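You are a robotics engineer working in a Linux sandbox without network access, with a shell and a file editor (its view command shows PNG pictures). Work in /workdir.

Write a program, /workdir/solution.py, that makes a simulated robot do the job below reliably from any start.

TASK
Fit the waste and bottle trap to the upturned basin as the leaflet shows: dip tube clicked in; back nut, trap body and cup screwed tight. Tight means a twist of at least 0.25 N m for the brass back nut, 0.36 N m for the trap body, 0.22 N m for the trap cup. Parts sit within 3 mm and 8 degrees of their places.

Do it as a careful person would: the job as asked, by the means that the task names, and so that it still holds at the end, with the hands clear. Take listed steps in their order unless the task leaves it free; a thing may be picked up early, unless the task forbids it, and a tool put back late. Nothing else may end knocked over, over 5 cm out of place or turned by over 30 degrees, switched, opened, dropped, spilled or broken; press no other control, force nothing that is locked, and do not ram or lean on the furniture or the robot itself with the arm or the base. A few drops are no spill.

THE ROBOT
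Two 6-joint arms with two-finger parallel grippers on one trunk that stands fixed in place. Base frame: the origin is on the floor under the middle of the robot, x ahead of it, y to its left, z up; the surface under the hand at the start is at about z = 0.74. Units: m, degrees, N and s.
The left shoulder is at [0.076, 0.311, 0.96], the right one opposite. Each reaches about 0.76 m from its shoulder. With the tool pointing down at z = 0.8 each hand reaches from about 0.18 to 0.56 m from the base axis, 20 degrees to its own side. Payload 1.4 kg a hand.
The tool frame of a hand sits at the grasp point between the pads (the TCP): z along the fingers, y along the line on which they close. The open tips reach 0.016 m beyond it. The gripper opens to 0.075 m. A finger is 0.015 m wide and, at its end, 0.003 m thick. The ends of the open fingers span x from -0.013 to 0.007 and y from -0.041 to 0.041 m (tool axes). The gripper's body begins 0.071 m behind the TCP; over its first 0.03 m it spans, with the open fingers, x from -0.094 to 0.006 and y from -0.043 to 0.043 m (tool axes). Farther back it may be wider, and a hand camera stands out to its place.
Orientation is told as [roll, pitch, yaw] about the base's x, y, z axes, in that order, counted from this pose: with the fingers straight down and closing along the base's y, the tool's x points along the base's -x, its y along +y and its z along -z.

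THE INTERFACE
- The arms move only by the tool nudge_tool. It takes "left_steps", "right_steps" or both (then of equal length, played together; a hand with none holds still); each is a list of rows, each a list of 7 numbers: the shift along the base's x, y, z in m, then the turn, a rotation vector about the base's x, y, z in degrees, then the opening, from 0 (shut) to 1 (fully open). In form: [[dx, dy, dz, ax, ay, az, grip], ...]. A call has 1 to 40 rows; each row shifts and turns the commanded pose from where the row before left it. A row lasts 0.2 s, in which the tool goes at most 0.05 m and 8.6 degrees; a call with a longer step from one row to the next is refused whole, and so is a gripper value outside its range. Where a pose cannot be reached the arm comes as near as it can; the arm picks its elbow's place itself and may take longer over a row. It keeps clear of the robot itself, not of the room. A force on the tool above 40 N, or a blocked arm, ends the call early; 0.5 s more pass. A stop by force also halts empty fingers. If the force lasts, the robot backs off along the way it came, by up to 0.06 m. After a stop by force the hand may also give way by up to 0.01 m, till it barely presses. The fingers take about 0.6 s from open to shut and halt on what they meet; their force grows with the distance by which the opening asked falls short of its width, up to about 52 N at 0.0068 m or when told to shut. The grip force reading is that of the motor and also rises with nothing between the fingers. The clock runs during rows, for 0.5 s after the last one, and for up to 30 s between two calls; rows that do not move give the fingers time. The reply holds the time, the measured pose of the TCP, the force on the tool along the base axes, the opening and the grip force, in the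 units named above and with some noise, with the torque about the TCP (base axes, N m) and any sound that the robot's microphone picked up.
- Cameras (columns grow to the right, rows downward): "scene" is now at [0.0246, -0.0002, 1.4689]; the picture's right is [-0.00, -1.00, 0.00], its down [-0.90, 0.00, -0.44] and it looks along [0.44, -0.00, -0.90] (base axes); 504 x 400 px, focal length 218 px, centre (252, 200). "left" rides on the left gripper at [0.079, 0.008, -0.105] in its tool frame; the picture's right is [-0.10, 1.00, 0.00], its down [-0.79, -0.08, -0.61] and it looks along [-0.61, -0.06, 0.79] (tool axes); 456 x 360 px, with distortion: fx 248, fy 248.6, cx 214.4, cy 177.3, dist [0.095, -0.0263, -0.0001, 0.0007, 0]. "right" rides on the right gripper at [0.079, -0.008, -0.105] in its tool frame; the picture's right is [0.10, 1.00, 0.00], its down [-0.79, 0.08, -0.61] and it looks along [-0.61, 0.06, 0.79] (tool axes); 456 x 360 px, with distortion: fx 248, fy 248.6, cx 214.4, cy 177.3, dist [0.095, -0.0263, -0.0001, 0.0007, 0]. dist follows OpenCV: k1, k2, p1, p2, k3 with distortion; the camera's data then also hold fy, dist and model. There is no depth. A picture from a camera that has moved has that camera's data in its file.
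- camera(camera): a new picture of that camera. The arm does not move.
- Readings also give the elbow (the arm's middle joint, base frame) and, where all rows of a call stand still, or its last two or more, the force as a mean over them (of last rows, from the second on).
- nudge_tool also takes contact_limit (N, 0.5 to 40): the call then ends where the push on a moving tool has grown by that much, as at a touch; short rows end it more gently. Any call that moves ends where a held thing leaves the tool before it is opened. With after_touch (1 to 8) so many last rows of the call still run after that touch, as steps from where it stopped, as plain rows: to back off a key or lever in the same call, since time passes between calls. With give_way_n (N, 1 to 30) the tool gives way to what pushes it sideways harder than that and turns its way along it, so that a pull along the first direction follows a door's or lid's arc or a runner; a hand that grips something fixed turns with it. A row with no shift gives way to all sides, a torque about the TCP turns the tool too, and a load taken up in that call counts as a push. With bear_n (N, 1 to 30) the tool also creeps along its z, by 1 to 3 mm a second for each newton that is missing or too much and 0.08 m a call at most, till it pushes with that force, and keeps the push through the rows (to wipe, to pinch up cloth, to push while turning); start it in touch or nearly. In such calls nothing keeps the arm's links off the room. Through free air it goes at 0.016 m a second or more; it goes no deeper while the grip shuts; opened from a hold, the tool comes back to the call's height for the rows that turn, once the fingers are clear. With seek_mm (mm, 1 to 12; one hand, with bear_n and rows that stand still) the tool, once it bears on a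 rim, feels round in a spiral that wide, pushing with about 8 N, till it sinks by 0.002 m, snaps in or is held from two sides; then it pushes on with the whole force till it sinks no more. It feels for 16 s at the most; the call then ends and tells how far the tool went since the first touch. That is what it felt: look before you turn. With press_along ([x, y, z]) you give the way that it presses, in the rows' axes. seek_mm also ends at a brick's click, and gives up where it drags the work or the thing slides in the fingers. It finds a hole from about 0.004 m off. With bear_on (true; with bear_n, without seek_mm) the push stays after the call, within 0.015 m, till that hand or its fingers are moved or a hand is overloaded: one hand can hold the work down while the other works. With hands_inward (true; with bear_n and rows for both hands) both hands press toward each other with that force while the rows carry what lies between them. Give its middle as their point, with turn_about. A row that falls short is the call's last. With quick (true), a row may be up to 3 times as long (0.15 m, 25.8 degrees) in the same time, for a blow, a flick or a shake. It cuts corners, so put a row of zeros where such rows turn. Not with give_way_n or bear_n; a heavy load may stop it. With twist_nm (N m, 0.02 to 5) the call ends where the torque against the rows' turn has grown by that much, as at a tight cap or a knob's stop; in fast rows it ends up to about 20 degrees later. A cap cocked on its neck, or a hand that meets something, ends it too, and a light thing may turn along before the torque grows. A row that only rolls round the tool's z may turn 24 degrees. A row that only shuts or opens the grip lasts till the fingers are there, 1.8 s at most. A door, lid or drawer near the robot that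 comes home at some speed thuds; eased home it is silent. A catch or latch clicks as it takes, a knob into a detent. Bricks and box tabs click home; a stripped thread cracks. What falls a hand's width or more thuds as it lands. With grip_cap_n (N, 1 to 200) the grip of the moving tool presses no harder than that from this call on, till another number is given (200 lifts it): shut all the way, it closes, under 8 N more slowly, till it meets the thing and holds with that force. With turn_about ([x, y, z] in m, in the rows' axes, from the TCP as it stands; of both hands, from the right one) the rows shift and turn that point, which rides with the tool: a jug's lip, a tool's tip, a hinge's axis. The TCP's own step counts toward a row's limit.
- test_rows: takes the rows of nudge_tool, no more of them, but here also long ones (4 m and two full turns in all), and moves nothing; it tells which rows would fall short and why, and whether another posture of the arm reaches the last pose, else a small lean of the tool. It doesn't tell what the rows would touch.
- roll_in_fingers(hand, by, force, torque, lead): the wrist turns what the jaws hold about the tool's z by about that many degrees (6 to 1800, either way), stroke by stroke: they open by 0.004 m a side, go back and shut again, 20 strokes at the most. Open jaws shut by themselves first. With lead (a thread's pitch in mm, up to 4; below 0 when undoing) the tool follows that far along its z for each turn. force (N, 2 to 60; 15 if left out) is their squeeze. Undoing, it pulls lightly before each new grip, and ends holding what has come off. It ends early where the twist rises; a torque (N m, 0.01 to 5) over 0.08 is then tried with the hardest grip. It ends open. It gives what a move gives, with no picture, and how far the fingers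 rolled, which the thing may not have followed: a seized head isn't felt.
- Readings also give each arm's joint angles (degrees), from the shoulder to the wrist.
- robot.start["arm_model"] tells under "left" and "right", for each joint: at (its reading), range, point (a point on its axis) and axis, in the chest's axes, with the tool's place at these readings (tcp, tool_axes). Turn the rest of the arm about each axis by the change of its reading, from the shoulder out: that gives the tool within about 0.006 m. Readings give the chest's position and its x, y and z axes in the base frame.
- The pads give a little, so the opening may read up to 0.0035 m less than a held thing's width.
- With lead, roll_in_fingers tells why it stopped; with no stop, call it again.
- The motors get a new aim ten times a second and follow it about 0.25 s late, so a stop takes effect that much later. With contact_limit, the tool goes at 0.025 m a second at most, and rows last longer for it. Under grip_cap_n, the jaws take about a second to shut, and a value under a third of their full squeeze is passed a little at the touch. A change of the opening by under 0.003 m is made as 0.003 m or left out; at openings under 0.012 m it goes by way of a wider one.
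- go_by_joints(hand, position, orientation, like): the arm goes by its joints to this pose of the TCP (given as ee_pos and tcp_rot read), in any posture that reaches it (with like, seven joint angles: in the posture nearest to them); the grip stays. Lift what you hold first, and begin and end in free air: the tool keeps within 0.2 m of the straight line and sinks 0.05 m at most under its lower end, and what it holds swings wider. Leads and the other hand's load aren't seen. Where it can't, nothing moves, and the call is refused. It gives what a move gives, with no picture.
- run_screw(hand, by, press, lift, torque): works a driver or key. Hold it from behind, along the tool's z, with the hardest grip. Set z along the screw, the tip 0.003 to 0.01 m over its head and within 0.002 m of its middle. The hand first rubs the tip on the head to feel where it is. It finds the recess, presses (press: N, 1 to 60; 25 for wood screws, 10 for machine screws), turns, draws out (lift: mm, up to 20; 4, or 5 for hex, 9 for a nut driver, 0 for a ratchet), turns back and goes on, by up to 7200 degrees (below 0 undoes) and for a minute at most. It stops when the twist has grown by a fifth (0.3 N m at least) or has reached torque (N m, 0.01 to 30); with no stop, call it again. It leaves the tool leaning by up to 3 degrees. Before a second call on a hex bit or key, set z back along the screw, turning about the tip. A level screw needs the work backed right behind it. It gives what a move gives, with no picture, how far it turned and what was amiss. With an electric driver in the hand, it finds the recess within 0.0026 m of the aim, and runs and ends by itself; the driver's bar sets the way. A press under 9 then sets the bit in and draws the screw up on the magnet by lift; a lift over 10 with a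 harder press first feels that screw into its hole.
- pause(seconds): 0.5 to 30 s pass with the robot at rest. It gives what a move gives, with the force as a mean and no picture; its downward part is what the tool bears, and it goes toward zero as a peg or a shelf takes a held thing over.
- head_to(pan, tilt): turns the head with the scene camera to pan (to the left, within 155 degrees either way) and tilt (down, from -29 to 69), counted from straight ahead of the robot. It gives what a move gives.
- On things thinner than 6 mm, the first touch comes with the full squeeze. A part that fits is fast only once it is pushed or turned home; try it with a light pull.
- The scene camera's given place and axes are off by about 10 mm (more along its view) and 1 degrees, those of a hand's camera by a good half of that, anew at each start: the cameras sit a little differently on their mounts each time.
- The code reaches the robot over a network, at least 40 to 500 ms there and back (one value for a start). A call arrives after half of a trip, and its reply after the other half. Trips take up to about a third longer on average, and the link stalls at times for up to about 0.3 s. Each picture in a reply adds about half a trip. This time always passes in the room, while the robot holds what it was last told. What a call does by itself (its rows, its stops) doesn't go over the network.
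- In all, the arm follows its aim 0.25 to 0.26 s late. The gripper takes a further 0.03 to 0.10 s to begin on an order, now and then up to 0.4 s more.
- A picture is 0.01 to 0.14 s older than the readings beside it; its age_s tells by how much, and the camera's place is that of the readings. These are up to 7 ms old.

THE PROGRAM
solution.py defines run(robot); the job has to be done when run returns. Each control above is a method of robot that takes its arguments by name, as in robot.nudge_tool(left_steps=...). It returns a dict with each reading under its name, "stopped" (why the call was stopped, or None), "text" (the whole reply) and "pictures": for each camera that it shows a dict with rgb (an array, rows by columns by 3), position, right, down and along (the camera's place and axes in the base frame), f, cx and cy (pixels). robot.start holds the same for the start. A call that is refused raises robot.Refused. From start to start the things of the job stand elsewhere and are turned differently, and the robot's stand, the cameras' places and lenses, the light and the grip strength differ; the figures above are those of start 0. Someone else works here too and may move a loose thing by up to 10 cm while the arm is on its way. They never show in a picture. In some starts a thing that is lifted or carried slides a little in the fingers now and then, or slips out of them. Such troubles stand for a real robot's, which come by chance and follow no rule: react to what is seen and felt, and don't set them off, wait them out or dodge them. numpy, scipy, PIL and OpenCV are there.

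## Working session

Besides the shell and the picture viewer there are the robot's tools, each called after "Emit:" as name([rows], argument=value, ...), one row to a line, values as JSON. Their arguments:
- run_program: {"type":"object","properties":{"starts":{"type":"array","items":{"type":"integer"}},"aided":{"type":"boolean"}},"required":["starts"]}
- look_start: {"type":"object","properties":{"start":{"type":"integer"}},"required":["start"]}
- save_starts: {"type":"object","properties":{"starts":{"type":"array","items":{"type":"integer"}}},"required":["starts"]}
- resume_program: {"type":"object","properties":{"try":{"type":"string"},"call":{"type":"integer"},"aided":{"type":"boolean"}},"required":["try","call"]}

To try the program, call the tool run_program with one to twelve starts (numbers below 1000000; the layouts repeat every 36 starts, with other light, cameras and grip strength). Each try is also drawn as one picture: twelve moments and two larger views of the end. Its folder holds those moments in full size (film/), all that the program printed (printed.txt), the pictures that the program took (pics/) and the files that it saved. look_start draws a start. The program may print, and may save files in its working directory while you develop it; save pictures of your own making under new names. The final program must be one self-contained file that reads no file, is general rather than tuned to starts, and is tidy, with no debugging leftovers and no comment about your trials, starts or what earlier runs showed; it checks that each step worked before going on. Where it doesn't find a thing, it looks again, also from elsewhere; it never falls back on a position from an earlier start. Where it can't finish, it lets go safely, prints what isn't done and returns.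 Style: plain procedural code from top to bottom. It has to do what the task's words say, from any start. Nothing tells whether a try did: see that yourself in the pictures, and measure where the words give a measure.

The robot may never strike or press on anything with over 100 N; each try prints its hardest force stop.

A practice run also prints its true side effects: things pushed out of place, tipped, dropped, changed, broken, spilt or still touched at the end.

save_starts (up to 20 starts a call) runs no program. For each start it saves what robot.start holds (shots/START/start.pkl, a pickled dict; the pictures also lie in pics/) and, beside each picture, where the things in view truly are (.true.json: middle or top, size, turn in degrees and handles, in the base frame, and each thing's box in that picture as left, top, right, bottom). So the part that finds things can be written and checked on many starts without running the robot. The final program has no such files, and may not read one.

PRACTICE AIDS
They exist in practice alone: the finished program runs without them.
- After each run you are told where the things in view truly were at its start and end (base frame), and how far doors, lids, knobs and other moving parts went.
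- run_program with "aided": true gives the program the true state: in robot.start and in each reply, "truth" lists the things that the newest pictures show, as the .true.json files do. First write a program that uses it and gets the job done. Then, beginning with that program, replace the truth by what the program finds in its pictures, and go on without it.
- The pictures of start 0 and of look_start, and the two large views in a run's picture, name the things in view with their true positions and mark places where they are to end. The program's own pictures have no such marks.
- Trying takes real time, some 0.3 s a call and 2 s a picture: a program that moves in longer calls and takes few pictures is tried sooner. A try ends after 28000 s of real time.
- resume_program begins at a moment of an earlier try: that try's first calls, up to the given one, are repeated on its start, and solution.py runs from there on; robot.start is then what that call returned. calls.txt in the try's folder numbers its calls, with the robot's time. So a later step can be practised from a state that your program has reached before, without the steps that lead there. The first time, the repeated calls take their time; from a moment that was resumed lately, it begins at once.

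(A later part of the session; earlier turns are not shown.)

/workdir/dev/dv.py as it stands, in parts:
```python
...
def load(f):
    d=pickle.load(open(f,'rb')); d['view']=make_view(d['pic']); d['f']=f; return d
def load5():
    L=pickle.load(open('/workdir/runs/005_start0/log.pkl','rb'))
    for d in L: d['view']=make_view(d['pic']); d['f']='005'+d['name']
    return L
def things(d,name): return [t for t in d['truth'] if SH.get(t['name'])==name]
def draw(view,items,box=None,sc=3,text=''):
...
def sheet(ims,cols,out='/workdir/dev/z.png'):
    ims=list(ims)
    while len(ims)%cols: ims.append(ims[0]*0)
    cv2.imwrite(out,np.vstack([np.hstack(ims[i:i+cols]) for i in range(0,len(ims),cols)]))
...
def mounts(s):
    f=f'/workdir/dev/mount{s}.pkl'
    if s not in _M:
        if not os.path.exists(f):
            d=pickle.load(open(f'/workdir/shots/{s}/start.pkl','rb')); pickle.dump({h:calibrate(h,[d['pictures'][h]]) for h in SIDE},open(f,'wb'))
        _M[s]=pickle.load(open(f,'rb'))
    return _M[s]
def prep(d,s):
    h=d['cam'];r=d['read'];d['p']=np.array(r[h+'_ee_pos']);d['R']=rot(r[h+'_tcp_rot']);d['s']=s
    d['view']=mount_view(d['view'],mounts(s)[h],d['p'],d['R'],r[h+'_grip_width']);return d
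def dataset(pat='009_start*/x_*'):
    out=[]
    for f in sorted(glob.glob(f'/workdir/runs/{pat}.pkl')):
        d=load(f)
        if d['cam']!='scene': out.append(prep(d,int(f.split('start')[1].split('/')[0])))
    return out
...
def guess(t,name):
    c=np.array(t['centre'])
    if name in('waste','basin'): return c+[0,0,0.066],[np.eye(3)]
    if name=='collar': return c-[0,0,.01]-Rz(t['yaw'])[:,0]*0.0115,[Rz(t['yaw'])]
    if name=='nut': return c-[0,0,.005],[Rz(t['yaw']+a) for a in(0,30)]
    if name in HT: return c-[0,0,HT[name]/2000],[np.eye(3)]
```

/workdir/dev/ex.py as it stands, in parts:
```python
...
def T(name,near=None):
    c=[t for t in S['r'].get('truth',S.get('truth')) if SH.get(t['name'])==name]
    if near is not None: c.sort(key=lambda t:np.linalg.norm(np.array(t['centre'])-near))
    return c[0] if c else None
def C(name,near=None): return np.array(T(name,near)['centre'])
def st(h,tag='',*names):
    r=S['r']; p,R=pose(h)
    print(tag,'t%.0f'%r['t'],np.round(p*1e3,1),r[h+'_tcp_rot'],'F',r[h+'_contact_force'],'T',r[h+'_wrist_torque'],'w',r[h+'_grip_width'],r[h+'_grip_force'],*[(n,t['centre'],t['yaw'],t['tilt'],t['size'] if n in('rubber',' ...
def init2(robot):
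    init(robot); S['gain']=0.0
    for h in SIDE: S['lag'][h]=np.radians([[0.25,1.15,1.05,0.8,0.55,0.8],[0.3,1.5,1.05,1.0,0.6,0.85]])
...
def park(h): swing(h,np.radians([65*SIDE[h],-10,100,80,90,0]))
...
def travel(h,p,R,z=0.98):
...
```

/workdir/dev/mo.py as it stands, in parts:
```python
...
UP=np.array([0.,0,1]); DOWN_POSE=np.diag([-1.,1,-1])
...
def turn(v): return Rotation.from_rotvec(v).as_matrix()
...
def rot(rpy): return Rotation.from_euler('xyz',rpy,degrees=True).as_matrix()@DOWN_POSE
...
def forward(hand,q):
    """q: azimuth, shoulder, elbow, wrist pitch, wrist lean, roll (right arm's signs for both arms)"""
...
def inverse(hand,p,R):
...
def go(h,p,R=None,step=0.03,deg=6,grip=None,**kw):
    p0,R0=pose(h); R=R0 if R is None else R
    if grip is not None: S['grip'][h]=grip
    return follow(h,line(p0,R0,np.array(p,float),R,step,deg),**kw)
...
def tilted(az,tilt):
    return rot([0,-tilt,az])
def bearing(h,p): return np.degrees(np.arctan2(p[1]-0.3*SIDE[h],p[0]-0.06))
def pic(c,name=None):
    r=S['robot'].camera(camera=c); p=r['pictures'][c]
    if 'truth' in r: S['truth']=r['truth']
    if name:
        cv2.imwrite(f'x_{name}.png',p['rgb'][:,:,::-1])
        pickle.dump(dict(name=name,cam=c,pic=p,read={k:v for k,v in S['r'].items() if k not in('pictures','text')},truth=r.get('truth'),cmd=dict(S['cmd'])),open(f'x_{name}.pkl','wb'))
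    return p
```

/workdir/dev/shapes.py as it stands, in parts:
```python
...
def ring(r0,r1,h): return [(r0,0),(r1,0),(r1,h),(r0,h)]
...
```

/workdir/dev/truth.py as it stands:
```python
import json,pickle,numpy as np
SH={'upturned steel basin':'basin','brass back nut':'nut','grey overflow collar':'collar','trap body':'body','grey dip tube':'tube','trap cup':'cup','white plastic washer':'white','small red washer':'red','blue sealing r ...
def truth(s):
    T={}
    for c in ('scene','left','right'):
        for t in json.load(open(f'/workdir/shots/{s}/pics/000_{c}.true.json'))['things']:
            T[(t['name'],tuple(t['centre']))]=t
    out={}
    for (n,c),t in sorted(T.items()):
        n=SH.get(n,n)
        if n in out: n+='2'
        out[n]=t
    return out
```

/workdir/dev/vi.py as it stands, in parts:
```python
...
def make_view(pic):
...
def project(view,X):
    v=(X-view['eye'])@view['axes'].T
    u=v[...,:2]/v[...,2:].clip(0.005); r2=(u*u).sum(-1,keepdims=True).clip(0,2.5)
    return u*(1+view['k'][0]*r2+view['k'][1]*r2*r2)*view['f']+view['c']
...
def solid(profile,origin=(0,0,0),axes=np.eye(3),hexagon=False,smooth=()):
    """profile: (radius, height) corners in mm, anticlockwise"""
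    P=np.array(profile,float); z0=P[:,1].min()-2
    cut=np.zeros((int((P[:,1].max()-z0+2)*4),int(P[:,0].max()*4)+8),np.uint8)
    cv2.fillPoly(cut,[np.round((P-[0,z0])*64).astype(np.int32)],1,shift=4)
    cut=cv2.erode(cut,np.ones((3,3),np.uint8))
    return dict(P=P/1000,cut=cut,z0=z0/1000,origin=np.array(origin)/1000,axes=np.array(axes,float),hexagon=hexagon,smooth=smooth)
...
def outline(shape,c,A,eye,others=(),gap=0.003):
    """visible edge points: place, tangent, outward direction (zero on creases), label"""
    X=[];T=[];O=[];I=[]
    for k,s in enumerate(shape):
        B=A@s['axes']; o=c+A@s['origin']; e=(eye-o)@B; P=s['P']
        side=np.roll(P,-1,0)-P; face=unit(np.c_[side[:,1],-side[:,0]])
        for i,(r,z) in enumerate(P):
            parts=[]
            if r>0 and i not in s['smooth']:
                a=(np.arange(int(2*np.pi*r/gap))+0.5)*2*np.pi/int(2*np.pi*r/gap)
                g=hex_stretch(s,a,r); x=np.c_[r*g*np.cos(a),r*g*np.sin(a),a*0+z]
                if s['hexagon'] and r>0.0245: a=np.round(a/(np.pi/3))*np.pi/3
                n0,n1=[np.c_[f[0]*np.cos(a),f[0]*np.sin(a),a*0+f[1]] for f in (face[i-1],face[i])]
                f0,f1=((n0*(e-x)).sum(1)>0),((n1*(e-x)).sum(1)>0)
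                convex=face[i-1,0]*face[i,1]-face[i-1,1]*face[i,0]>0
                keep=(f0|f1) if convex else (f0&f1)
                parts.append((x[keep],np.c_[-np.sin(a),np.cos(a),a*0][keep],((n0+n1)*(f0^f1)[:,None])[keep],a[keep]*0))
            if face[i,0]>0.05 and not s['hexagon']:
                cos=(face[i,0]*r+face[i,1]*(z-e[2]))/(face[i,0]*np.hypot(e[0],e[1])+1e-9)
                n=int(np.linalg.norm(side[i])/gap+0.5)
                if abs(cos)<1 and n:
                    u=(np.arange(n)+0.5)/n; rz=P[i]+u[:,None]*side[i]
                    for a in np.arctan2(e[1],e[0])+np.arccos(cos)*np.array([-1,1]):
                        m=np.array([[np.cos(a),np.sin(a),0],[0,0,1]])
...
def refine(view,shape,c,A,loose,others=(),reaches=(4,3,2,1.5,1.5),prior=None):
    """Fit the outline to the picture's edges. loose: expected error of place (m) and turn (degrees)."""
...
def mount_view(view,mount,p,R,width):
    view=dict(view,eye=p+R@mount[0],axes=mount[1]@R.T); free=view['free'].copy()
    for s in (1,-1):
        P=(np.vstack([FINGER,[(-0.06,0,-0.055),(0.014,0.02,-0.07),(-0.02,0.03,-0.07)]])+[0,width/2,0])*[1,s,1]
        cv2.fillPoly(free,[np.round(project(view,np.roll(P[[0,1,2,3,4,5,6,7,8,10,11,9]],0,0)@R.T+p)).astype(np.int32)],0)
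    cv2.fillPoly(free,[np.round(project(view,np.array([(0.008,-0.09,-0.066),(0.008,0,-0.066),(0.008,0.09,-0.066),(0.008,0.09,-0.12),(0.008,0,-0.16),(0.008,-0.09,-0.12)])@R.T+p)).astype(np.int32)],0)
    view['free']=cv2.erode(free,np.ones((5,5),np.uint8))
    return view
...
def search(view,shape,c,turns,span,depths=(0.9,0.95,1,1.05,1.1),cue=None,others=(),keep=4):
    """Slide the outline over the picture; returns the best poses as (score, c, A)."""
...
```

View /workdir/dev/z.png

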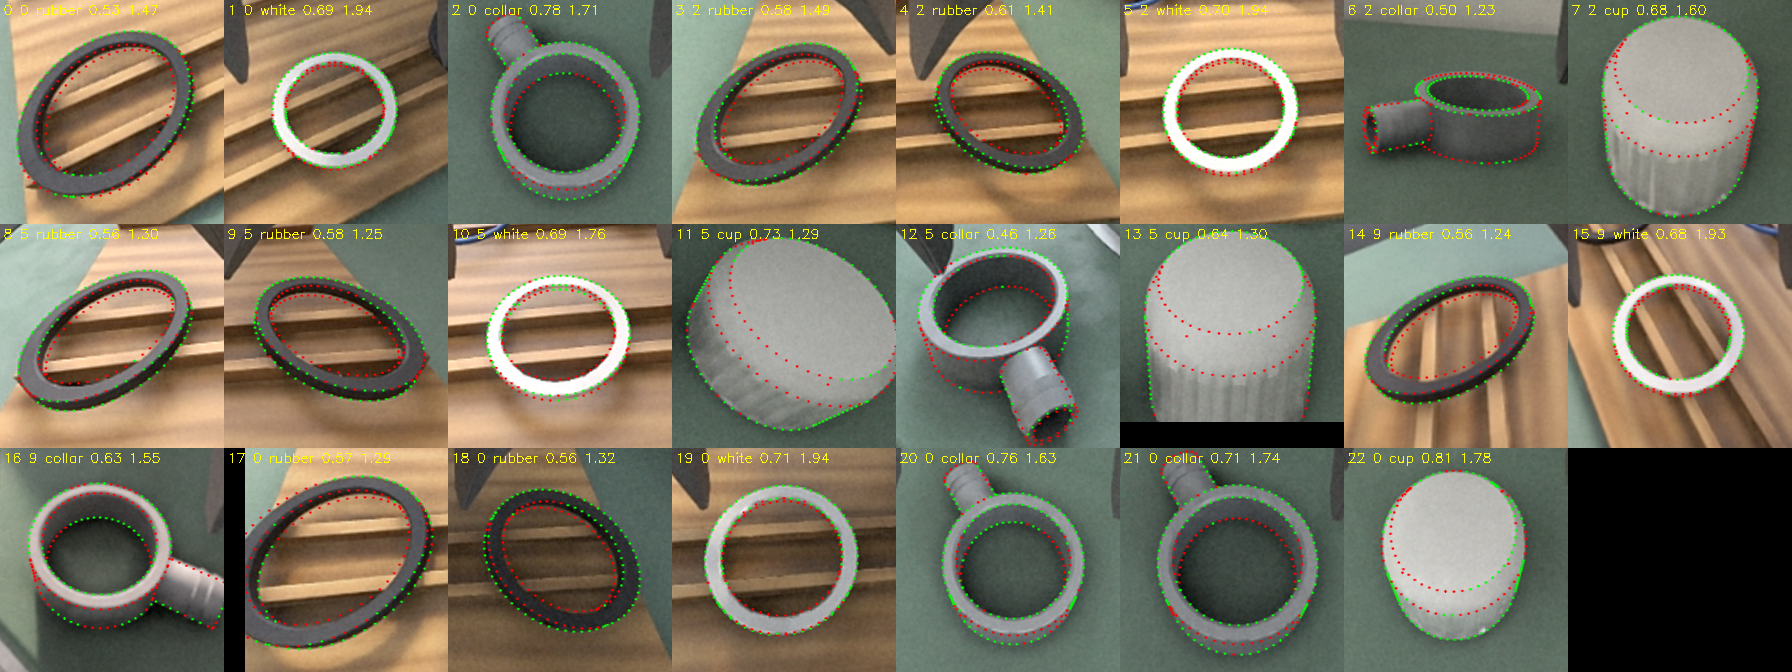

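```bash
cd /workdir; cat > dev/a8.py <<'E'
import sys; sys.path.insert(0,'dev')
from dv import *; from shapes import *; import time
PAR=dict(
 rubber=(lambda p:[dict(profile=ring(p[0],29.5,p[1]))],[23.5,5]),
 white=(lambda p:[dict(profile=ring(p[0],29.5,p[1]))],[23.5,3]),
 red=(lambda p:[dict(profile=ring(p[0],20,p[1]))],[14.5,3]),
 blue=(lambda p:[dict(profile=[(p[0],p[1]*.3),(p[0]+p[1]*.3,0),(30-p[1]*.3,0),(30,p[1]*.3),(30,p[1]*.7),(30-p[1]*.3,p[1]),(p[0]+p[1]*.3,p[1]),(p[0],p[1]*.7)])],[26,4]),
 collar=(lambda p:[dict(profile=ring(p[0],29,p[1])),dict(profile=[(p[2]-2,28),(p[2],28),(p[2],p[3]),(p[2]-2,p[3])],origin=(0,0,p[1]/2),axes=ALONG_X)],[23.5,20,9,52]),
 nut=(lambda p:[dict(profile=ring(p[0],29.5,p[1])),dict(profile=[(p[0],1),(p[2],1),(p[2],p[3]),(p[0],p[3])],hexagon=True)],[23.2,2,26.5,11]),
 cup=(lambda p:[dict(profile=[(26,0),(30,0),(30,p[0]),(p[1],p[2]),(0,p[2]),(0,40),(26,40)])],[38,25,48]),
)
def soft(f):
    X,px,n,res,w,I,J=f['dbg']; return (np.sqrt(w.clip(0,1))*np.exp(-res**2/0.5)).mean()
if __name__=='__main__':
  D=dataset()+[prep(d,0) for d in load5() if 'leaf' not in d['name']]
  ims=[]
  for name in sys.argv[1:]:
    mk,p=PAR[name];p=np.array(p,float);B=lambda p:[solid(**k) for k in mk(p)];V=[]
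    for d in D:
        v=d['view']
        for t in things(d,name):
            c,As=guess(t,name);px=project(v,c);dist=np.linalg.norm(c-v['eye'])
            if not(35<px[0]<420 and 25<px[1]<230 and dist<0.23 and (c-v['eye'])@v['axes'][2]>0): continue
            sh=B(p);cue={'rubber':-v['warm'],'white':-v['warm'],'blue':-v['warm']}.get(name,v['warm'])
            f=max([dict(refine(v,sh,c1,A1,(0.02,6)),score=s) for s,c1,A1 in search(v,sh,c,As,0.025,cue=cue)],key=lambda f:f['fit']+f['score']*.5)
            V.append([d,f,c])
    def ev(p):
        sh=B(p);F=[refine(d['view'],sh,f['c'],f['A'],(0.02,6),reaches=(2,1.5,1.5)) for d,f,c in V];return np.mean([soft(f) for f in F]),F
    best,F=ev(p);b0=best
    for step in (1,1,0.5,0.5,0.25):
        for i in range(len(p)):
            for s in (1,-1):
                q=p.copy();q[i]+=s*step;sc,G=ev(q)
                if sc>best:
                    best,p,F=sc,q,G
                    for x,f in zip(V,F): x[1]=f
    print(name,len(V),p,round(b0,3),round(best,3),np.round([f['fit'] for f in F],2))
    pickle.dump([(name,d['f'],d['name'],d['s'],f['c'],f['A'],f['fit'],c,d['cam'],d['p'],d['R']) for d,f,c in V],open('dev/fits_%s.pkl'%name,'wb'))
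    for d,f,c in V[:4]:
        X,px,n,res,w,I,J=f['dbg'];ims.append(draw(d['view'],[(px,w)],(px.mean(0),60),2,name))
  sheet(ims,8,'dev/z_%s.png'%sys.argv[1])
E
(OMP_NUM_THREADS=1 python dev/a8.py rubber white red blue &  OMP_NUM_THREADS=1 python dev/a8.py collar nut cup; wait)
```

```text
rubber 8 [24.   4.5] 0.431 0.566 [0.72 0.85 0.82 0.81 0.79 0.87 0.77 0.85]
white 5 [24.    1.75] 0.456 0.586 [0.89 0.84 0.74 0.87 0.93]
red 4 [15.25  4.25] 0.304 0.396 [0.43 0.59 0.58 0.66]
blue 6 [26.75  6.25] 0.252 0.364 [0.66 0.53 0.7  0.71 0.51 0.51]
collar 6 [24.   19.    9.25 51.25] 0.435 0.533 [0.87 0.5  0.54 0.76 0.9  0.85]
nut 5 [23.7   1.75 26.5  11.25] 0.374 0.496 [0.69 0.72 0.72 0.66 0.73]
cup 4 [37.5  25.25 45.75] 0.444 0.516 [0.76 0.75 0.7  0.79]
```

```bash
cd /workdir; python - <<'E'
import cv2,numpy as np
a=cv2.imread('dev/z_rubber.png');b=cv2.imread('dev/z_collar.png')
cv2.imwrite('dev/z.png',np.vstack([a[240:],b[:240]]))
E
```

```text
(no output)
```

View /workdir/dev/z.png

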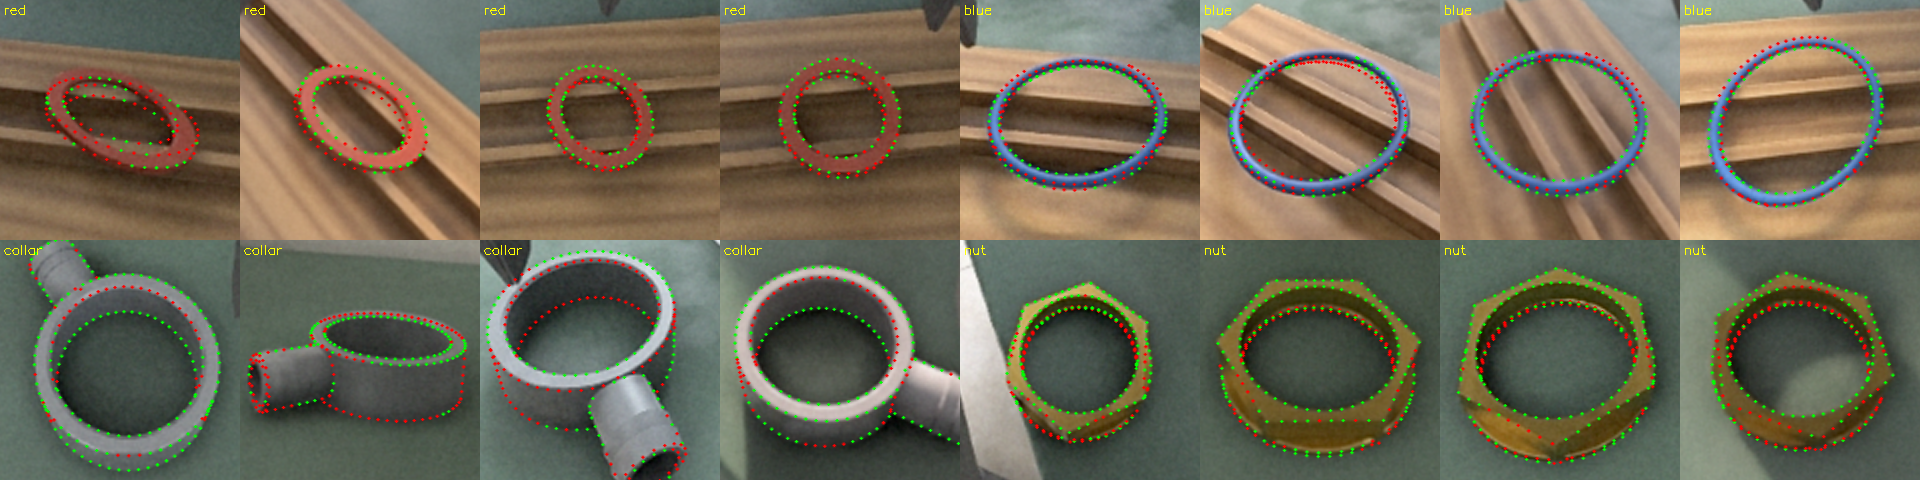

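```bash
cd /workdir; cat > solution.py <<'E'
import sys; sys.path.insert(0,'/workdir/dev')
from ex import *
def run(robot):
    init2(robot); park('right'); h='left'
    c=C('basin')+[0,0,0.066]; az=bearing(h,c)
    for k,(t,d,dz) in enumerate([(52,0.0,-0.02),(52,0.03,-0.035),(35,0.0,0.0),(15,0,0)]):
        R=tilted(az,t); p=c+[0,0,dz]+R[:,2]*d*0.5+R[:,0]*(-0.005)
        if k==0: travel(h,p+[0,0,0.08],R)
        go(h,p,R,rest=2); pic(h,'w%d'%k); st(h,k)
E
cat dev/crop.py | head -20
```

```text
import sys,cv2,numpy as np
# crop.py out cols half scale file:x:y ... (coords in the rotated picture)
out,cols,hw,sc=sys.argv[1],int(sys.argv[2]),int(sys.argv[3]),float(sys.argv[4]); ims=[]
for a in sys.argv[5:]:
    f,x,y=a.split(':'); im=cv2.imread(f)[::-1,::-1]; x=int(x);y=int(y)
    im=cv2.copyMakeBorder(im,hw,hw,hw,hw,0)[y:y+2*hw,x:x+2*hw]
    im=(255*(im/255.)**0.8).astype(np.uint8)
    ims.append(cv2.resize(im,None,fx=sc,fy=sc,interpolation=cv2.INTER_CUBIC))
while len(ims)%cols: ims.append(ims[0]*0)
cv2.imwrite(out,np.vstack([np.hstack(ims[i:i+cols]) for i in range(0,len(ims),cols)]))
```

Emit:
run_program(starts=[0], aided=true)

```text
start 0: the program ran to its end; ended at 16 s after 11 calls; force stops 0; side effects: none; picture: runs/010_start0/film.png
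truly, at the start (base frame, m): upturned steel basin middle [0.422, 0.043, 0.806], turned -89.0 degrees; thick rubber washer middle [0.347, 0.449, 0.757], turned -87.0 degrees; grey overflow collar middle [0.349, -0.194, 0.75], turned 37.0 degrees; thick rubber washer middle [0.356, 0.269, 0.757], turned -87.0 degrees; white plastic washer middle [0.351, 0.359, 0.755], turned -87.0 degrees; small red washer middle [0.446, 0.313, 0.755], turned -87.0 degrees; blue sealing ring middle [0.441, 0.413, 0.756], turned -87.0 degrees; brass back nut middle [0.208, -0.005, 0.745], turned -32.0 degrees; trap body middle [0.466, -0.178, 0.766], turned -84.0 degrees; grey dip tube middle [0.359, -0.393, 0.756], turned -20.0 degrees; trap cup middle [0.473, -0.427, 0.764], turned -47.0 degrees; washer board middle [0.397, 0.361, 0.747], turned -87.0 degrees
truly, at the end (base frame, m): upturned steel basin middle [0.422, 0.043, 0.806], turned -89.0 degrees; grey overflow collar middle [0.349, -0.194, 0.75], turned 37.0 degrees; thick rubber washer middle [0.356, 0.269, 0.757], turned -87.0 degrees; brass back nut middle [0.208, -0.005, 0.745], turned -32.0 degrees; trap body middle [0.466, -0.178, 0.766], turned -84.0 degrees; grey dip tube middle [0.359, -0.393, 0.756], turned -20.0 degrees; trap cup middle [0.473, -0.427, 0.764], turned -47.0 degrees; blue taped plastic pipe middle [0.368, -0.565, 0.792], turned -90.0 degrees; washer board middle [0.397, 0.361, 0.747], turned -87.0 degrees; red taped copper pipe middle [0.368, -0.615, 0.792], turned -90.0 degrees; trap leaflet middle [0.744, 0.229, 0.873], turned -93.0 degrees; long copper pipe middle [0.432, -0.565, 0.804], turned -90.0 degrees; grey blanking plug middle [0.368, -0.665, 0.769], turned -90.0 degrees; long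 plastic pipe middle [0.432, -0.615, 0.804], turned -90.0 degrees; pipe stand middle [0.4, -0.64, 0.753], turned -90.0 degrees; red taped plastic pipe middle [0.432, -0.665, 0.786], turned -90.0 degrees
```

```bash
cd /workdir; R=runs/010_start0; python dev/crop.py dev/z.png 4 100 2.4 $R/x_w0.png:240:200 $R/x_w1.png:240:200 $R/x_w2.png:240:220 $R/x_w3.png:240:220
```

```text
(no output)
```

View /workdir/dev/z.png

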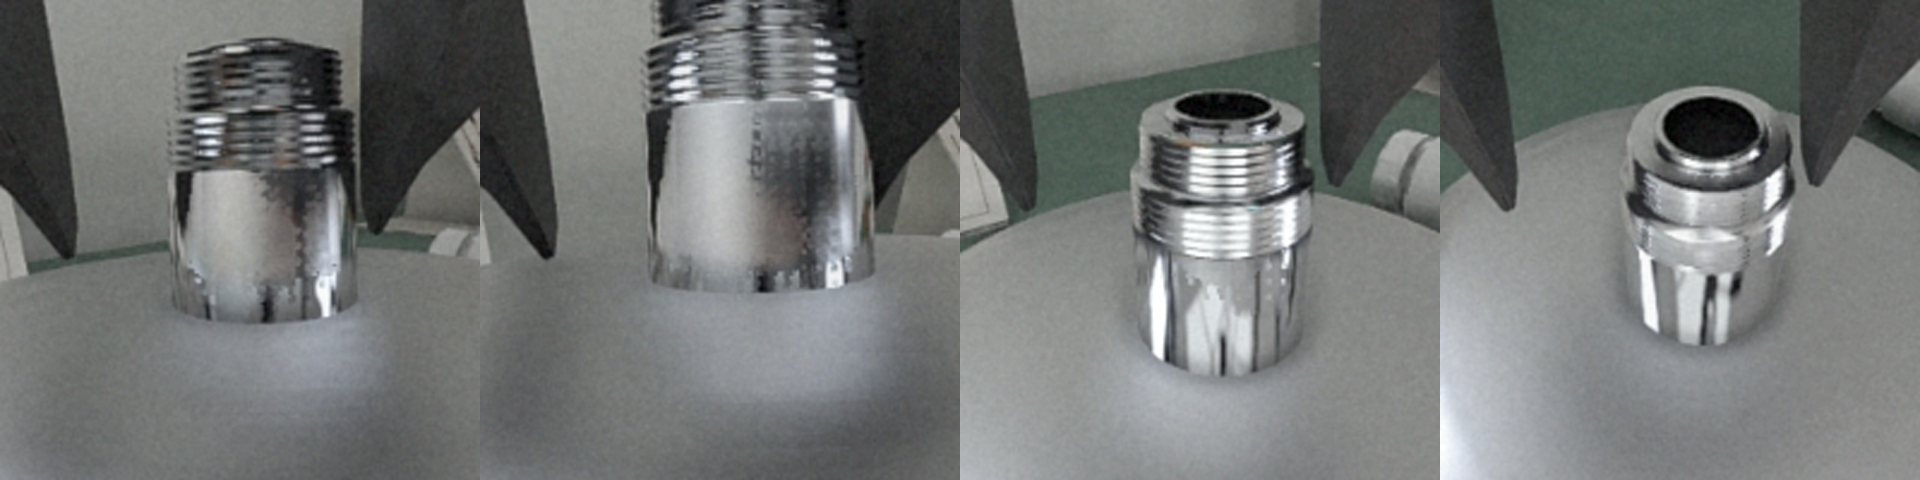

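```bash
cd /workdir; python - <<'E'
import re
s=open('dev/vi.py').read()
s=s.replace("if r>0 and i not in s['smooth']:","if r>0:")
s=s.replace("keep=(f0|f1) if convex else (f0&f1)","keep=(f0^f1)&convex if i in s['smooth'] else (f0|f1) if convex else (f0&f1)")
s+='''
def recolour(view,cue):
    """The same view with edges taken from a tint picture."""
    gx,gy=(cv2.Sobel(cue,cv2.CV_32F,*d,scale=12)[...,None].repeat(3,2) for d in((1,0),(0,1)))
    xx,yy,xy=gx[...,0]**2,gy[...,0]**2,(gx*gy)[...,0]
    return dict(view,gx=gx,gy=gy,flow=np.dstack([xx-yy,2*xy])/(xx+yy+4)[...,None])
'''
open('dev/vi.py','w').write(s)
E
cat > dev/a9.py <<'E'
import sys; sys.path.insert(0,'dev')
from dv import *; from shapes import *; from a8 import soft
D=dataset()+dataset('010_start0/x_*')+[prep(d,0) for d in load5() if 'leaf' not in d['name']]
def B(p): 
    rh,rl,hl,ru,zu,rw,zw,rs=p
    return [solid([(rh,-62),(rs,-62),(rs,-zw),(rw,-zw),(rw,-zu),(ru,-zu),(ru,-hl),(rl,-hl),(rl,0),(rh,0)])]
p=np.array([11,13,3,20.2,16,22.9,30,22.2]);V=[];sh=B(p)
for d in D:
    v=d['view']
    for t in things(d,'basin'):
        c,As=guess(t,'waste');px=project(v,c);dist=np.linalg.norm(c-v['eye'])
        if not(35<px[0]<420 and 25<px[1]<260 and dist<0.19 and (c-v['eye'])@v['axes'][2]>0): continue
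        f=max([dict(refine(v,sh,c1,A1,(0.02,6)),score=s) for s,c1,A1 in search(v,sh,c,As,0.025)],key=lambda f:f['fit']+f['score']*.5)
        V.append([d,f,c])
def ev(p):
    sh=B(p);F=[refine(d['view'],sh,f['c'],f['A'],(0.02,6),reaches=(2,1.5)) for d,f,c in V];return np.mean([soft(f) for f in F]),F
best,F=ev(p);b0=best
for step in (1,0.5,0.5,0.25):
    for i in range(len(p)):
        for s in (1,-1):
            q=p.copy();q[i]+=s*step;sc,G=ev(q)
            if sc>best:
                best,p,F=sc,q,G
                for x,f in zip(V,F): x[1]=f
print(len(V),p,round(b0,3),round(best,3),np.round([f['fit'] for f in F],2))
print('dist ratio',np.round([np.linalg.norm(f['c']-d['view']['eye'])/np.linalg.norm(c-d['view']['eye']) for d,f,c in V],2))
pickle.dump([('waste',d['f'],d['name'],d['s'],f['c'],f['A'],f['fit'],c,d['cam'],d['p'],d['R']) for d,f,c in V],open('dev/fits_waste.pkl','wb'))
ims=[]
for d,f,c in V[::2][:12]:
    X,px,n,res,w,I,J=f['dbg'];ims.append(draw(d['view'],[(px,w)],(px.mean(0),65),2.2,str(d['s'])))
sheet(ims,6)
E
python dev/a9.py
```

```text
35 [11.75 12.    2.5  19.95 16.25 23.15 28.5  22.95] 0.236 0.31 [0.49 0.53 0.38 0.47 0.52 0.58 0.52 0.54 0.6  0.62 0.61 0.44 0.61 0.55 0.5  0.53 0.72 0.69 0.6  0.57 0.52 0.58 0.53 0.6  0.58 0.51 0.4  0.56 0.54 0.56 0.47 0.58 0.53
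 0.52 0.57]
dist ratio [1.05 1.05 1.06 1.07 1.   1.   1.04 1.03 1.02 0.99 1.02 1.1  1.01 1.02 1.03 1.   1.02 1.02 1.01 1.01 1.02 1.01 1.02 1.02 0.98 1.01 0.99 0.98 1.04 1.07 1.09 1.04 1.02
 1.01 1.04]
```

View /workdir/dev/z.png

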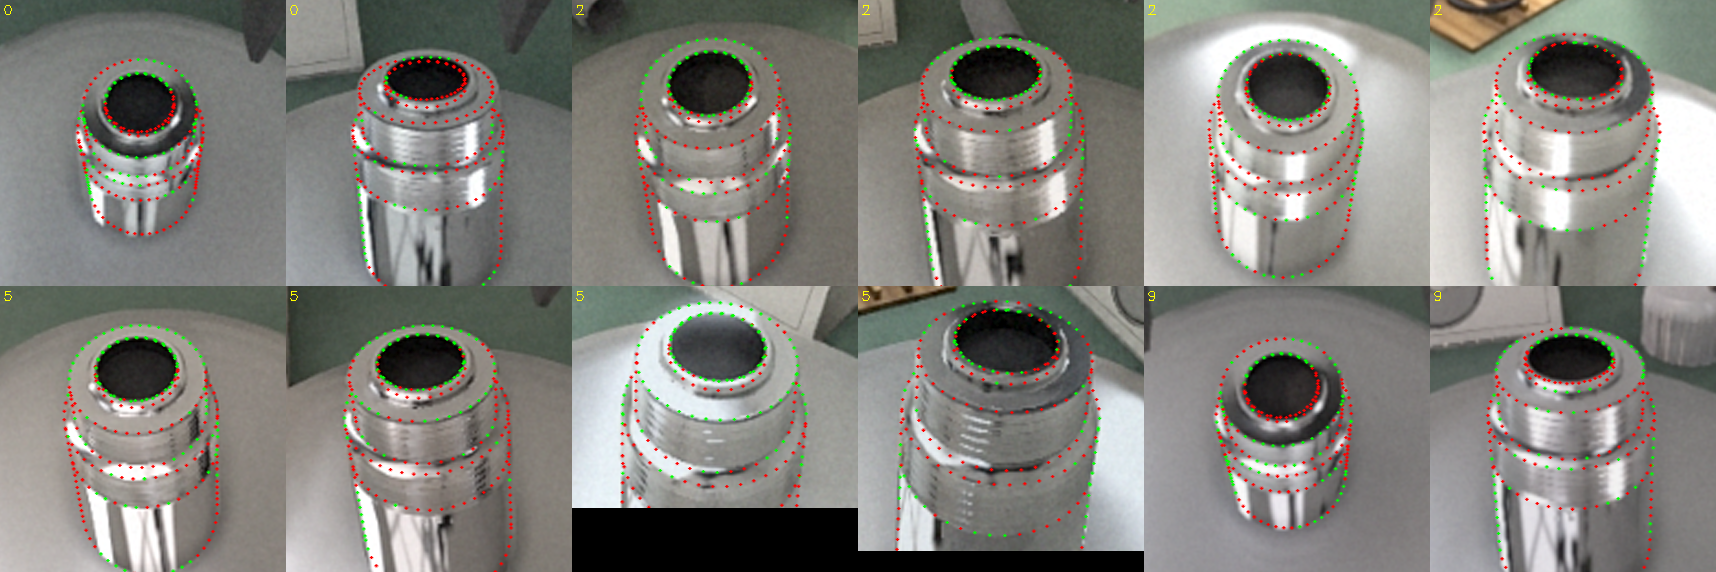

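```bash
cd /workdir; cat > dev/shapes.py <<'E'
from vi import *
ALONG_X=[[0,0,1],[0,1,0],[-1,0,0]]
def ring(r0,r1,z0,z1): return [(r0,z0),(r1,z0),(r1,z1),(r0,z1)]
def torus(R,r): return dict(profile=[(R+r*np.sin(a),r-r*np.cos(a)) for a in np.arange(12)*np.pi/6+np.pi/12],smooth=range(12))
PROF=dict(
 rubber=[dict(profile=ring(24,29.5,0.7,5.3))],
 white=[dict(profile=ring(24,29.5,0.6,2.4))],
 red=[dict(profile=ring(14,20,0.6,2.4))],
 blue=[torus(28,2)],
 collar=[dict(profile=ring(24,29,0.5,19.5)),dict(profile=ring(7.2,9.2,28,51.5),origin=(0,0,10),axes=ALONG_X)],
 nut=[dict(profile=ring(23.7,29.5,0,1.8)),dict(profile=ring(23.7,26.5,1,11),hexagon=True)],
 tube=[dict(profile=ring(14,16,0,80))],
 cup=[dict(profile=[(26,0),(30,0),(30,37.5),(25.2,46),(0,46),(0,43),(26,43)])],
 body=[dict(profile=[(21.5,0),(26,0),(26,14),(24,14),(24,17),(29.5,21),(29.5,58),(25,58),(25,71),(21.5,71)]),dict(profile=[(14,26),(17,26),(17,58.5),(14,58.5)],origin=(0,0,40),axes=ALONG_X)],
 waste=[dict(profile=[(11.5,-62),(22.4,-62),(22.4,-28),(22.6,-28),(22.6,-16),(19.6,-15.5),(19.6,-2.7),(13,-2.7),(13,0),(11.5,0)])],
 basin=[dict(profile=[(0,-132),(132,-132),(132,-130),(124,-130),(120,-112),(110,-90),(95,-76),(70,-67),(40,-63),(0,-62)],smooth=(4,5,6,7,8))],
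)
def build(n): return [solid(**k) for k in PROF[n]]
E
cat > solution.py <<'E'
import sys; sys.path.insert(0,'/workdir/dev')
from ex import *
def run(robot):
    init2(robot); park('right'); h='left'
    c=C('white'); az=bearing(h,c); R=tilted(az,15); p=c+[0,0,0.04]
    travel(h,p,R); k=0
    for d in list(np.eye(6))+list(-np.eye(6)):
        go(h,p+d[:3]*0.025,turn(d[3:]*0.12)@R,rest=2); pic(h,'a%02d'%k)
        go(h,p,R,rest=2); pic(h,'b%02d'%k); k+=1
    robot.pause(seconds=3); pic(h,'b%02d'%k)
    for t,a in((0,0),(30,0),(40,0),(15,45),(15,-45),(15,90),(15,-90)):
        k+=1; go(h,p,tilted(az+a,t),rest=2); pic(h,'c%02d'%k)
E
cat > dev/a10.py <<'E'
import sys; sys.path.insert(0,'dev')
from dv import *; from shapes import *
for run in sys.argv[1:]:
  D=dataset(run+'/x_*');sh=build('white');rows={}
  s0=pickle.load(open('shots/%d/start.pkl'%D[0]['s'],'rb'));v0=make_view(s0['pictures']['left']);R0=rot(s0['left_tcp_rot']);Mp=(v0['eye']-s0['left_ee_pos'])@R0;MR=v0['axes']@R0
  for d in D:
    v=make_view(d['pic']);R=v['axes'].T@MR;p=v['eye']-R@Mp
    v=mount_view(v,mounts(d['s'])['left'],p,R,0.075);c,As=guess(things(d,'white')[0],'white')
    f=max([dict(refine(v,sh,c1,A1,(0.02,10)),score=s) for s,c1,A1 in search(v,sh,c,As,0.025,cue=-v['warm'])],key=lambda f:f['fit']+f['score']*.5)
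    Q=turn(np.cross(f['A'][:,2],UP))
    rows[d['name']]=np.r_[(f['c']-c)*1e3,np.degrees(f['A'][:2,2]),(p+Q@(f['c']-p)-c)*1e3,np.linalg.norm(p-d['p'])*1e3,f['fit']]
  for k in 'abc':
    X=np.array([r for n,r in rows.items() if n[0]==k]);print(k,'mean',X.mean(0).round(1),'sd',X.std(0).round(2))
  if run==sys.argv[1]: print(np.array([r for n,r in rows.items() if n[0]=='a'])[:,:8].round(1))
  print(np.array([r for n,r in rows.items() if n[0]=='c']).round(1))
E
```

```text
(no output)
```

Emit:
run_program(starts=[0,9], aided=true)

```text
start 0: the program ran to its end; ended at 71 s after 67 calls; force stops 1, the hardest at 40 N; side effects: none; picture: runs/011_start0/film.png
truly, at the start (base frame, m): upturned steel basin middle [0.422, 0.043, 0.806], turned -89.0 degrees; thick rubber washer middle [0.347, 0.449, 0.757], turned -87.0 degrees; grey overflow collar middle [0.349, -0.194, 0.75], turned 37.0 degrees; thick rubber washer middle [0.356, 0.269, 0.757], turned -87.0 degrees; white plastic washer middle [0.351, 0.359, 0.755], turned -87.0 degrees; small red washer middle [0.446, 0.313, 0.755], turned -87.0 degrees; blue sealing ring middle [0.441, 0.413, 0.756], turned -87.0 degrees; brass back nut middle [0.208, -0.005, 0.745], turned -32.0 degrees; trap body middle [0.466, -0.178, 0.766], turned -84.0 degrees; grey dip tube middle [0.359, -0.393, 0.756], turned -20.0 degrees; trap cup middle [0.473, -0.427, 0.764], turned -47.0 degrees; washer board middle [0.397, 0.361, 0.747], turned -87.0 degrees
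truly, at the end (base frame, m): upturned steel basin middle [0.422, 0.043, 0.806], turned -89.0 degrees; thick rubber washer middle [0.347, 0.449, 0.757], turned -87.0 degrees; grey overflow collar middle [0.349, -0.194, 0.75], turned 37.0 degrees; thick rubber washer middle [0.355, 0.269, 0.757], turned -87.0 degrees; white plastic washer middle [0.351, 0.359, 0.755], turned -87.0 degrees; small red washer middle [0.446, 0.313, 0.755], turned -87.0 degrees; blue sealing ring middle [0.441, 0.413, 0.756], turned -87.0 degrees; brass back nut middle [0.208, -0.005, 0.745], turned -32.0 degrees; trap body middle [0.466, -0.178, 0.766], turned -84.0 degrees; grey dip tube middle [0.359, -0.393, 0.756], turned -20.0 degrees; trap cup middle [0.473, -0.427, 0.764], turned -47.0 degrees; washer board middle [0.397, 0.361, 0.747], turned -87.0 degrees; blue taped plastic pipe middle [0.368, -0.565, 0.792], turned -90.0 degrees; red taped copper pipe middle [0.368, -0.615, 0.792], turned -90.0 degrees; long copper pipe middle [0.432, -0.565, 0.804], turned -90.0 degrees; grey blanking plug middle [0.368, -0.665, 0.769], turned -90.0 degrees

start 9: the program ran to its end; ended at 77 s after 67 calls; force stops 0; side effects: none; picture: runs/011_start9/film.png
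truly, at the start (base frame, m): upturned steel basin middle [0.43, 0.09, 0.806], turned -90.0 degrees; thick rubber washer middle [0.361, 0.51, 0.757], turned -112.0 degrees; grey overflow collar middle [0.231, -0.063, 0.75], turned -73.0 degrees; thick rubber washer middle [0.294, 0.343, 0.757], turned -112.0 degrees; white plastic washer middle [0.328, 0.427, 0.755], turned -112.0 degrees; small red washer middle [0.394, 0.346, 0.755], turned -112.0 degrees; blue sealing ring middle [0.432, 0.439, 0.756], turned -112.0 degrees; brass back nut middle [0.305, -0.263, 0.745], turned -67.0 degrees; trap body middle [0.441, -0.166, 0.766], turned -44.0 degrees; grey dip tube middle [0.583, -0.237, 0.756], turned 93.0 degrees; trap cup middle [0.639, -0.027, 0.764], turned 130.0 degrees; washer board middle [0.37, 0.41, 0.747], turned -112.0 degrees
truly, at the end (base frame, m): upturned steel basin middle [0.43, 0.09, 0.806], turned -90.0 degrees; thick rubber washer middle [0.361, 0.51, 0.757], turned -112.0 degrees; grey overflow collar middle [0.231, -0.063, 0.75], turned -73.0 degrees; thick rubber washer middle [0.294, 0.343, 0.757], turned -112.0 degrees; white plastic washer middle [0.328, 0.427, 0.755], turned -112.0 degrees; small red washer middle [0.394, 0.346, 0.755], turned -112.0 degrees; blue sealing ring middle [0.432, 0.439, 0.756], turned -112.0 degrees; brass back nut middle [0.305, -0.263, 0.745], turned -67.0 degrees; trap body middle [0.441, -0.166, 0.766], turned -44.0 degrees; grey dip tube middle [0.583, -0.237, 0.756], turned 93.0 degrees; trap cup middle [0.639, -0.027, 0.764], turned 130.0 degrees; washer board middle [0.37, 0.41, 0.747], turned -112.0 degrees; blue taped plastic pipe middle [0.368, -0.515, 0.792], turned -90.0 degrees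; red taped copper pipe middle [0.368, -0.565, 0.792], turned -90.0 degrees; grey blanking plug middle [0.368, -0.615, 0.769], turned -90.0 degrees; long copper pipe middle [0.432, -0.515, 0.804], turned -90.0 degrees
```

```bash
cd /workdir; python dev/a10.py 011_start0 011_start9
```

```text
a mean [ 3.2  5.1  4.2 -3.7 -2.8  0.8  3.2  3.9  0.7  0.8] sd [0.99 1.37 1.83 0.25 0.2  0.73 1.16 1.41 0.21 0.01]
b mean [ 3.1  5.1  4.  -3.7 -2.9  0.7  3.2  3.7  0.7  0.8] sd [0.38 0.59 0.72 0.14 0.13 0.33 0.63 0.71 0.18 0.01]
c mean [ 2.2  4.5  4.7 -3.1 -2.3  0.2  3.2  4.5  1.1  0.7] sd [1.09 1.13 4.81 1.06 0.58 1.06 0.95 4.78 0.39 0.08]
[[ 3.1  4.9  2.1 -3.2 -2.7  0.9  3.1  3.2]
 [ 1.6  6.6  2.3 -3.6 -3.  -0.7  4.6  3.2]
 [ 5.4  6.5  4.7 -3.5 -2.9  1.4  3.1  4.6]
 [ 3.6  3.3  6.  -3.7 -2.7  1.3  1.6  5.7]
 [ 2.9  4.2  1.6 -3.3 -2.5  0.6  2.4  1.4]
 [ 2.6  6.5  3.6 -3.8 -2.9  0.1  4.6  3.1]
 [ 3.   5.4  6.4 -3.9 -2.8  0.6  3.6  4.3]
 [ 4.3  2.6  6.1 -3.9 -2.4  1.9  1.2  4.3]
 [ 2.   4.   3.7 -3.9 -3.   0.8  3.   3.3]
 [ 2.5  6.8  2.3 -3.9 -3.  -0.   4.9  1.9]
 [ 3.5  6.   7.1 -4.  -3.1  1.2  4.2  6.5]
 [ 4.2  4.   5.  -3.9 -2.7  1.6  2.2  4.8]]
[[ 1.   4.  -1.2 -3.  -2.1 -1.2  2.5 -1.4  0.5  0.9]
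 [ 2.3  5.9 10.  -3.9 -3.5  0.2  4.1  9.6  0.8  0.7]
 [ 2.1  3.6 13.7 -0.8 -2.3  1.7  2.6 13.5  1.3  0.6]
 [ 2.   5.6  2.7 -3.1 -2.7 -0.1  3.8  2.4  1.   0.8]
 [ 4.   5.7  3.4 -3.9 -2.   1.5  4.5  3.   0.9  0.8]
 [ 0.7  2.7  2.3 -2.7 -1.7 -1.1  1.5  2.2  1.8  0.7]
 [ 3.3  4.4  2.1 -4.2 -1.7  0.6  3.2  1.9  1.4  0.8]]
a mean [-0.6 -0.2 -1.4  1.9 -0.7  0.9 -0.7 -1.4  0.8  0.7] sd [0.65 0.79 0.49 0.18 0.19 0.51 0.69 0.31 0.23 0.02]
b mean [-0.6 -0.3 -1.4  1.9 -0.7  0.8 -0.8 -1.4  0.8  0.7] sd [0.22 0.52 0.2  0.14 0.11 0.21 0.57 0.24 0.14 0.01]
c mean [-1.4  0.  -1.5  2.2 -0.4  0.3 -0.3 -1.5  1.5  0.7] sd [1.51 1.04 1.09 0.32 0.57 1.41 0.87 1.02 0.81 0.07]
[[-1.8 -1.9  0.2  2.4 -0.3  0.  -2.1  0.1  0.7  0.8]
 [ 0.1  0.1 -2.4  2.  -1.1  1.6 -0.7 -2.4  1.1  0.7]
 [ 0.8  1.5 -3.5  2.1 -1.3  2.5  0.5 -3.4  1.6  0.6]
 [-1.4  0.8 -1.3  2.5 -0.3  0.4  0.5 -1.5  1.3  0.7]
 [-0.8 -0.1 -1.2  1.7  0.   0.5 -0.1 -1.2  0.4  0.7]
 [-2.9  0.7 -1.3  2.7 -0.3 -0.9  0.4 -1.5  2.5  0.7]
 [-3.8 -0.8 -0.7  2.3  0.5 -2.1 -0.4 -0.9  2.7  0.8]]
```

```bash
cd /workdir; python - <<'E'
s=open('dev/dv.py').read()
s=s.replace("""    h=d['cam'];r=d['read'];d['p']=np.array(r[h+'_ee_pos']);d['R']=rot(r[h+'_tcp_rot']);d['s']=s
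""","""    h=d['cam'];r=d['read'];d['s']=s
    s0=pickle.load(open('/workdir/shots/%d/start.pkl'%s,'rb'));v0=make_view(s0['pictures'][h]);R0=rot(s0[h+'_tcp_rot'])
    d['R']=d['view']['axes'].T@v0['axes']@R0;d['p']=d['view']['eye']-d['R']@((v0['eye']-s0[h+'_ee_pos'])@R0)
""")
open('dev/dv.py','w').write(s)
E
cat > dev/a11.py <<'E'
import sys; sys.path.insert(0,'dev')
from dv import *; from shapes import *
D=dataset()+dataset('01[01]_start*/x_*')+[prep(d,0) for d in load5() if 'leaf' not in d['name']];out=[]
for d in D:
    v=d['view']
    if d['name'][0]=='b' and d['name'][1].isdigit(): continue
    for name in ('white','rubber','collar','nut','cup','waste'):
        for t in things(d,'basin' if name=='waste' else name):
            c,As=guess(t,name);px=project(v,c);dist=np.linalg.norm(c-v['eye'])
            if not(45<px[0]<410 and 35<px[1]<230 and dist<0.22 and (c-v['eye'])@v['axes'][2]>0): continue
            sh=build(name);cue={'rubber':-v['warm'],'white':-v['warm'],'waste':None}.get(name,v['warm'])
            f=max([dict(refine(v,sh,c1,A1,(0.02,10)),score=s) for s,c1,A1 in search(v,sh,c,As,0.025,cue=cue,keep=2)],key=lambda f:f['fit']+f['score']*.5)
            if f['fit']>(0.5 if name=='waste' else .65): out.append(dict(s=d['s'],h=d['cam'],name=name,c=c,q=inverse(d['cam'],d['p'],d['R']),x=(f['c']-d['p'])@d['R'],z=f['A'][:,2]@d['R'],f=d['f']))
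pickle.dump(out,open('dev/obs.pkl','wb'))
E
python dev/a11.py; cat > dev/a12.py <<'E'
import sys; sys.path.insert(0,'dev')
from dv import *; from scipy.optimize import least_squares
O=pickle.load(open('dev/obs.pkl','rb'))
def sag(h,q):
    az,a,e,w,l,r=q.T; f=a+e-np.pi/2-FORE_BEND; t=a+e+w-np.pi
    t4=-np.sin(t)*np.sin(l); t3=np.cos(f); t2=np.sin(a)
    return t4,t3,t2
for s in (0,2,5,9):
  for h in SIDE:
    o=[k for k in O if k['s']==s and k['h']==h]
    if len(o)<6: continue
    q=np.array([k['q'] for k in o]);x=np.array([k['x'] for k in o]);z=np.array([k['z'] for k in o]);c=np.array([k['c'] for k in o]);w=np.array([0.5 if k['name']=='waste' else 1 for k in o])[:,None]
    for mode in (0,1,2):
        def res(u,raw=False):
            dq=np.tile(np.radians(u[:6]),(len(q),1))*(mode>0)
            if mode==2:
                t4,t3,t2=sag(h,q);dq[:,3]+=np.radians(u[9]*t4);dq[:,2]+=np.radians(u[10]*t3);dq[:,1]+=np.radians(u[11]*t2)
            p,R=forward(h,q+dq);e=(p+np.einsum('nij,nj->ni',R,x+u[6:9]/1e3*(mode>0))-c)*1e3;t=np.degrees(np.einsum('nij,nj->ni',R,z)[:,:2])
            if raw: return e,t
            return np.r_[(e*w).ravel(),(t*2*w).ravel(),u[:6]/2,u[6:9]/1,u[9:]/2]
        u=least_squares(res,np.zeros(12),loss='soft_l1').x;e,t=res(u,True)
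        print(s,h,len(o),mode,u.round(1) if mode else '',np.median(abs(e),0).round(1),np.median(abs(t),0).round(1),abs(e).max().round(1))
E
python dev/a12.py
```

```text
0 left 49 0  [3.  5.1 3.7] [3.8 2.6] 14.7
0 left 49 1 [ 0.5  3.3 -4.   4.9  1.7 -1.5  0.2  0.4 -0.2  0.   0.   0. ] [0.8 1.1 1.7] [0.3 0.2] 14.8
0 left 49 2 [ 0.6  3.9 -3.8  5.   1.8 -1.5  0.1 -0.   1.4  0.6 -0.3 -3. ] [0.5 1.  0.6] [0.2 0.2] 14.6
5 right 6 0  [1.5 5.4 1.8] [1.7 1.4] 7.1
5 right 6 1 [-0.1 -0.8  1.2 -1.8 -1.   0.7  1.3 -0.1 -0.2  0.   0.   0. ] [1.2 1.7 1.4] [0.9 0.2] 5.2
5 right 6 2 [-0.  -2.6  0.4 -3.2 -1.   0.5  1.   0.   0.   0.6  2.8  0.9] [1.1 1.5 1.1] [0.6 0.2] 5.0
9 left 35 0  [1.8 0.7 1.8] [2.  0.5] 10.8
9 left 35 1 [ 0.6 -1.   1.6 -2.2  0.8 -1.7  0.9  1.3 -2.   0.   0.   0. ] [0.3 0.6 0.4] [0.2 0.3] 7.2
9 left 35 2 [ 0.6 -1.5  1.5 -2.1  0.9 -1.7  0.7  1.7 -0.3  1.1  0.2  0.5] [0.3 0.5 0.4] [0.2 0.2] 7.4
```

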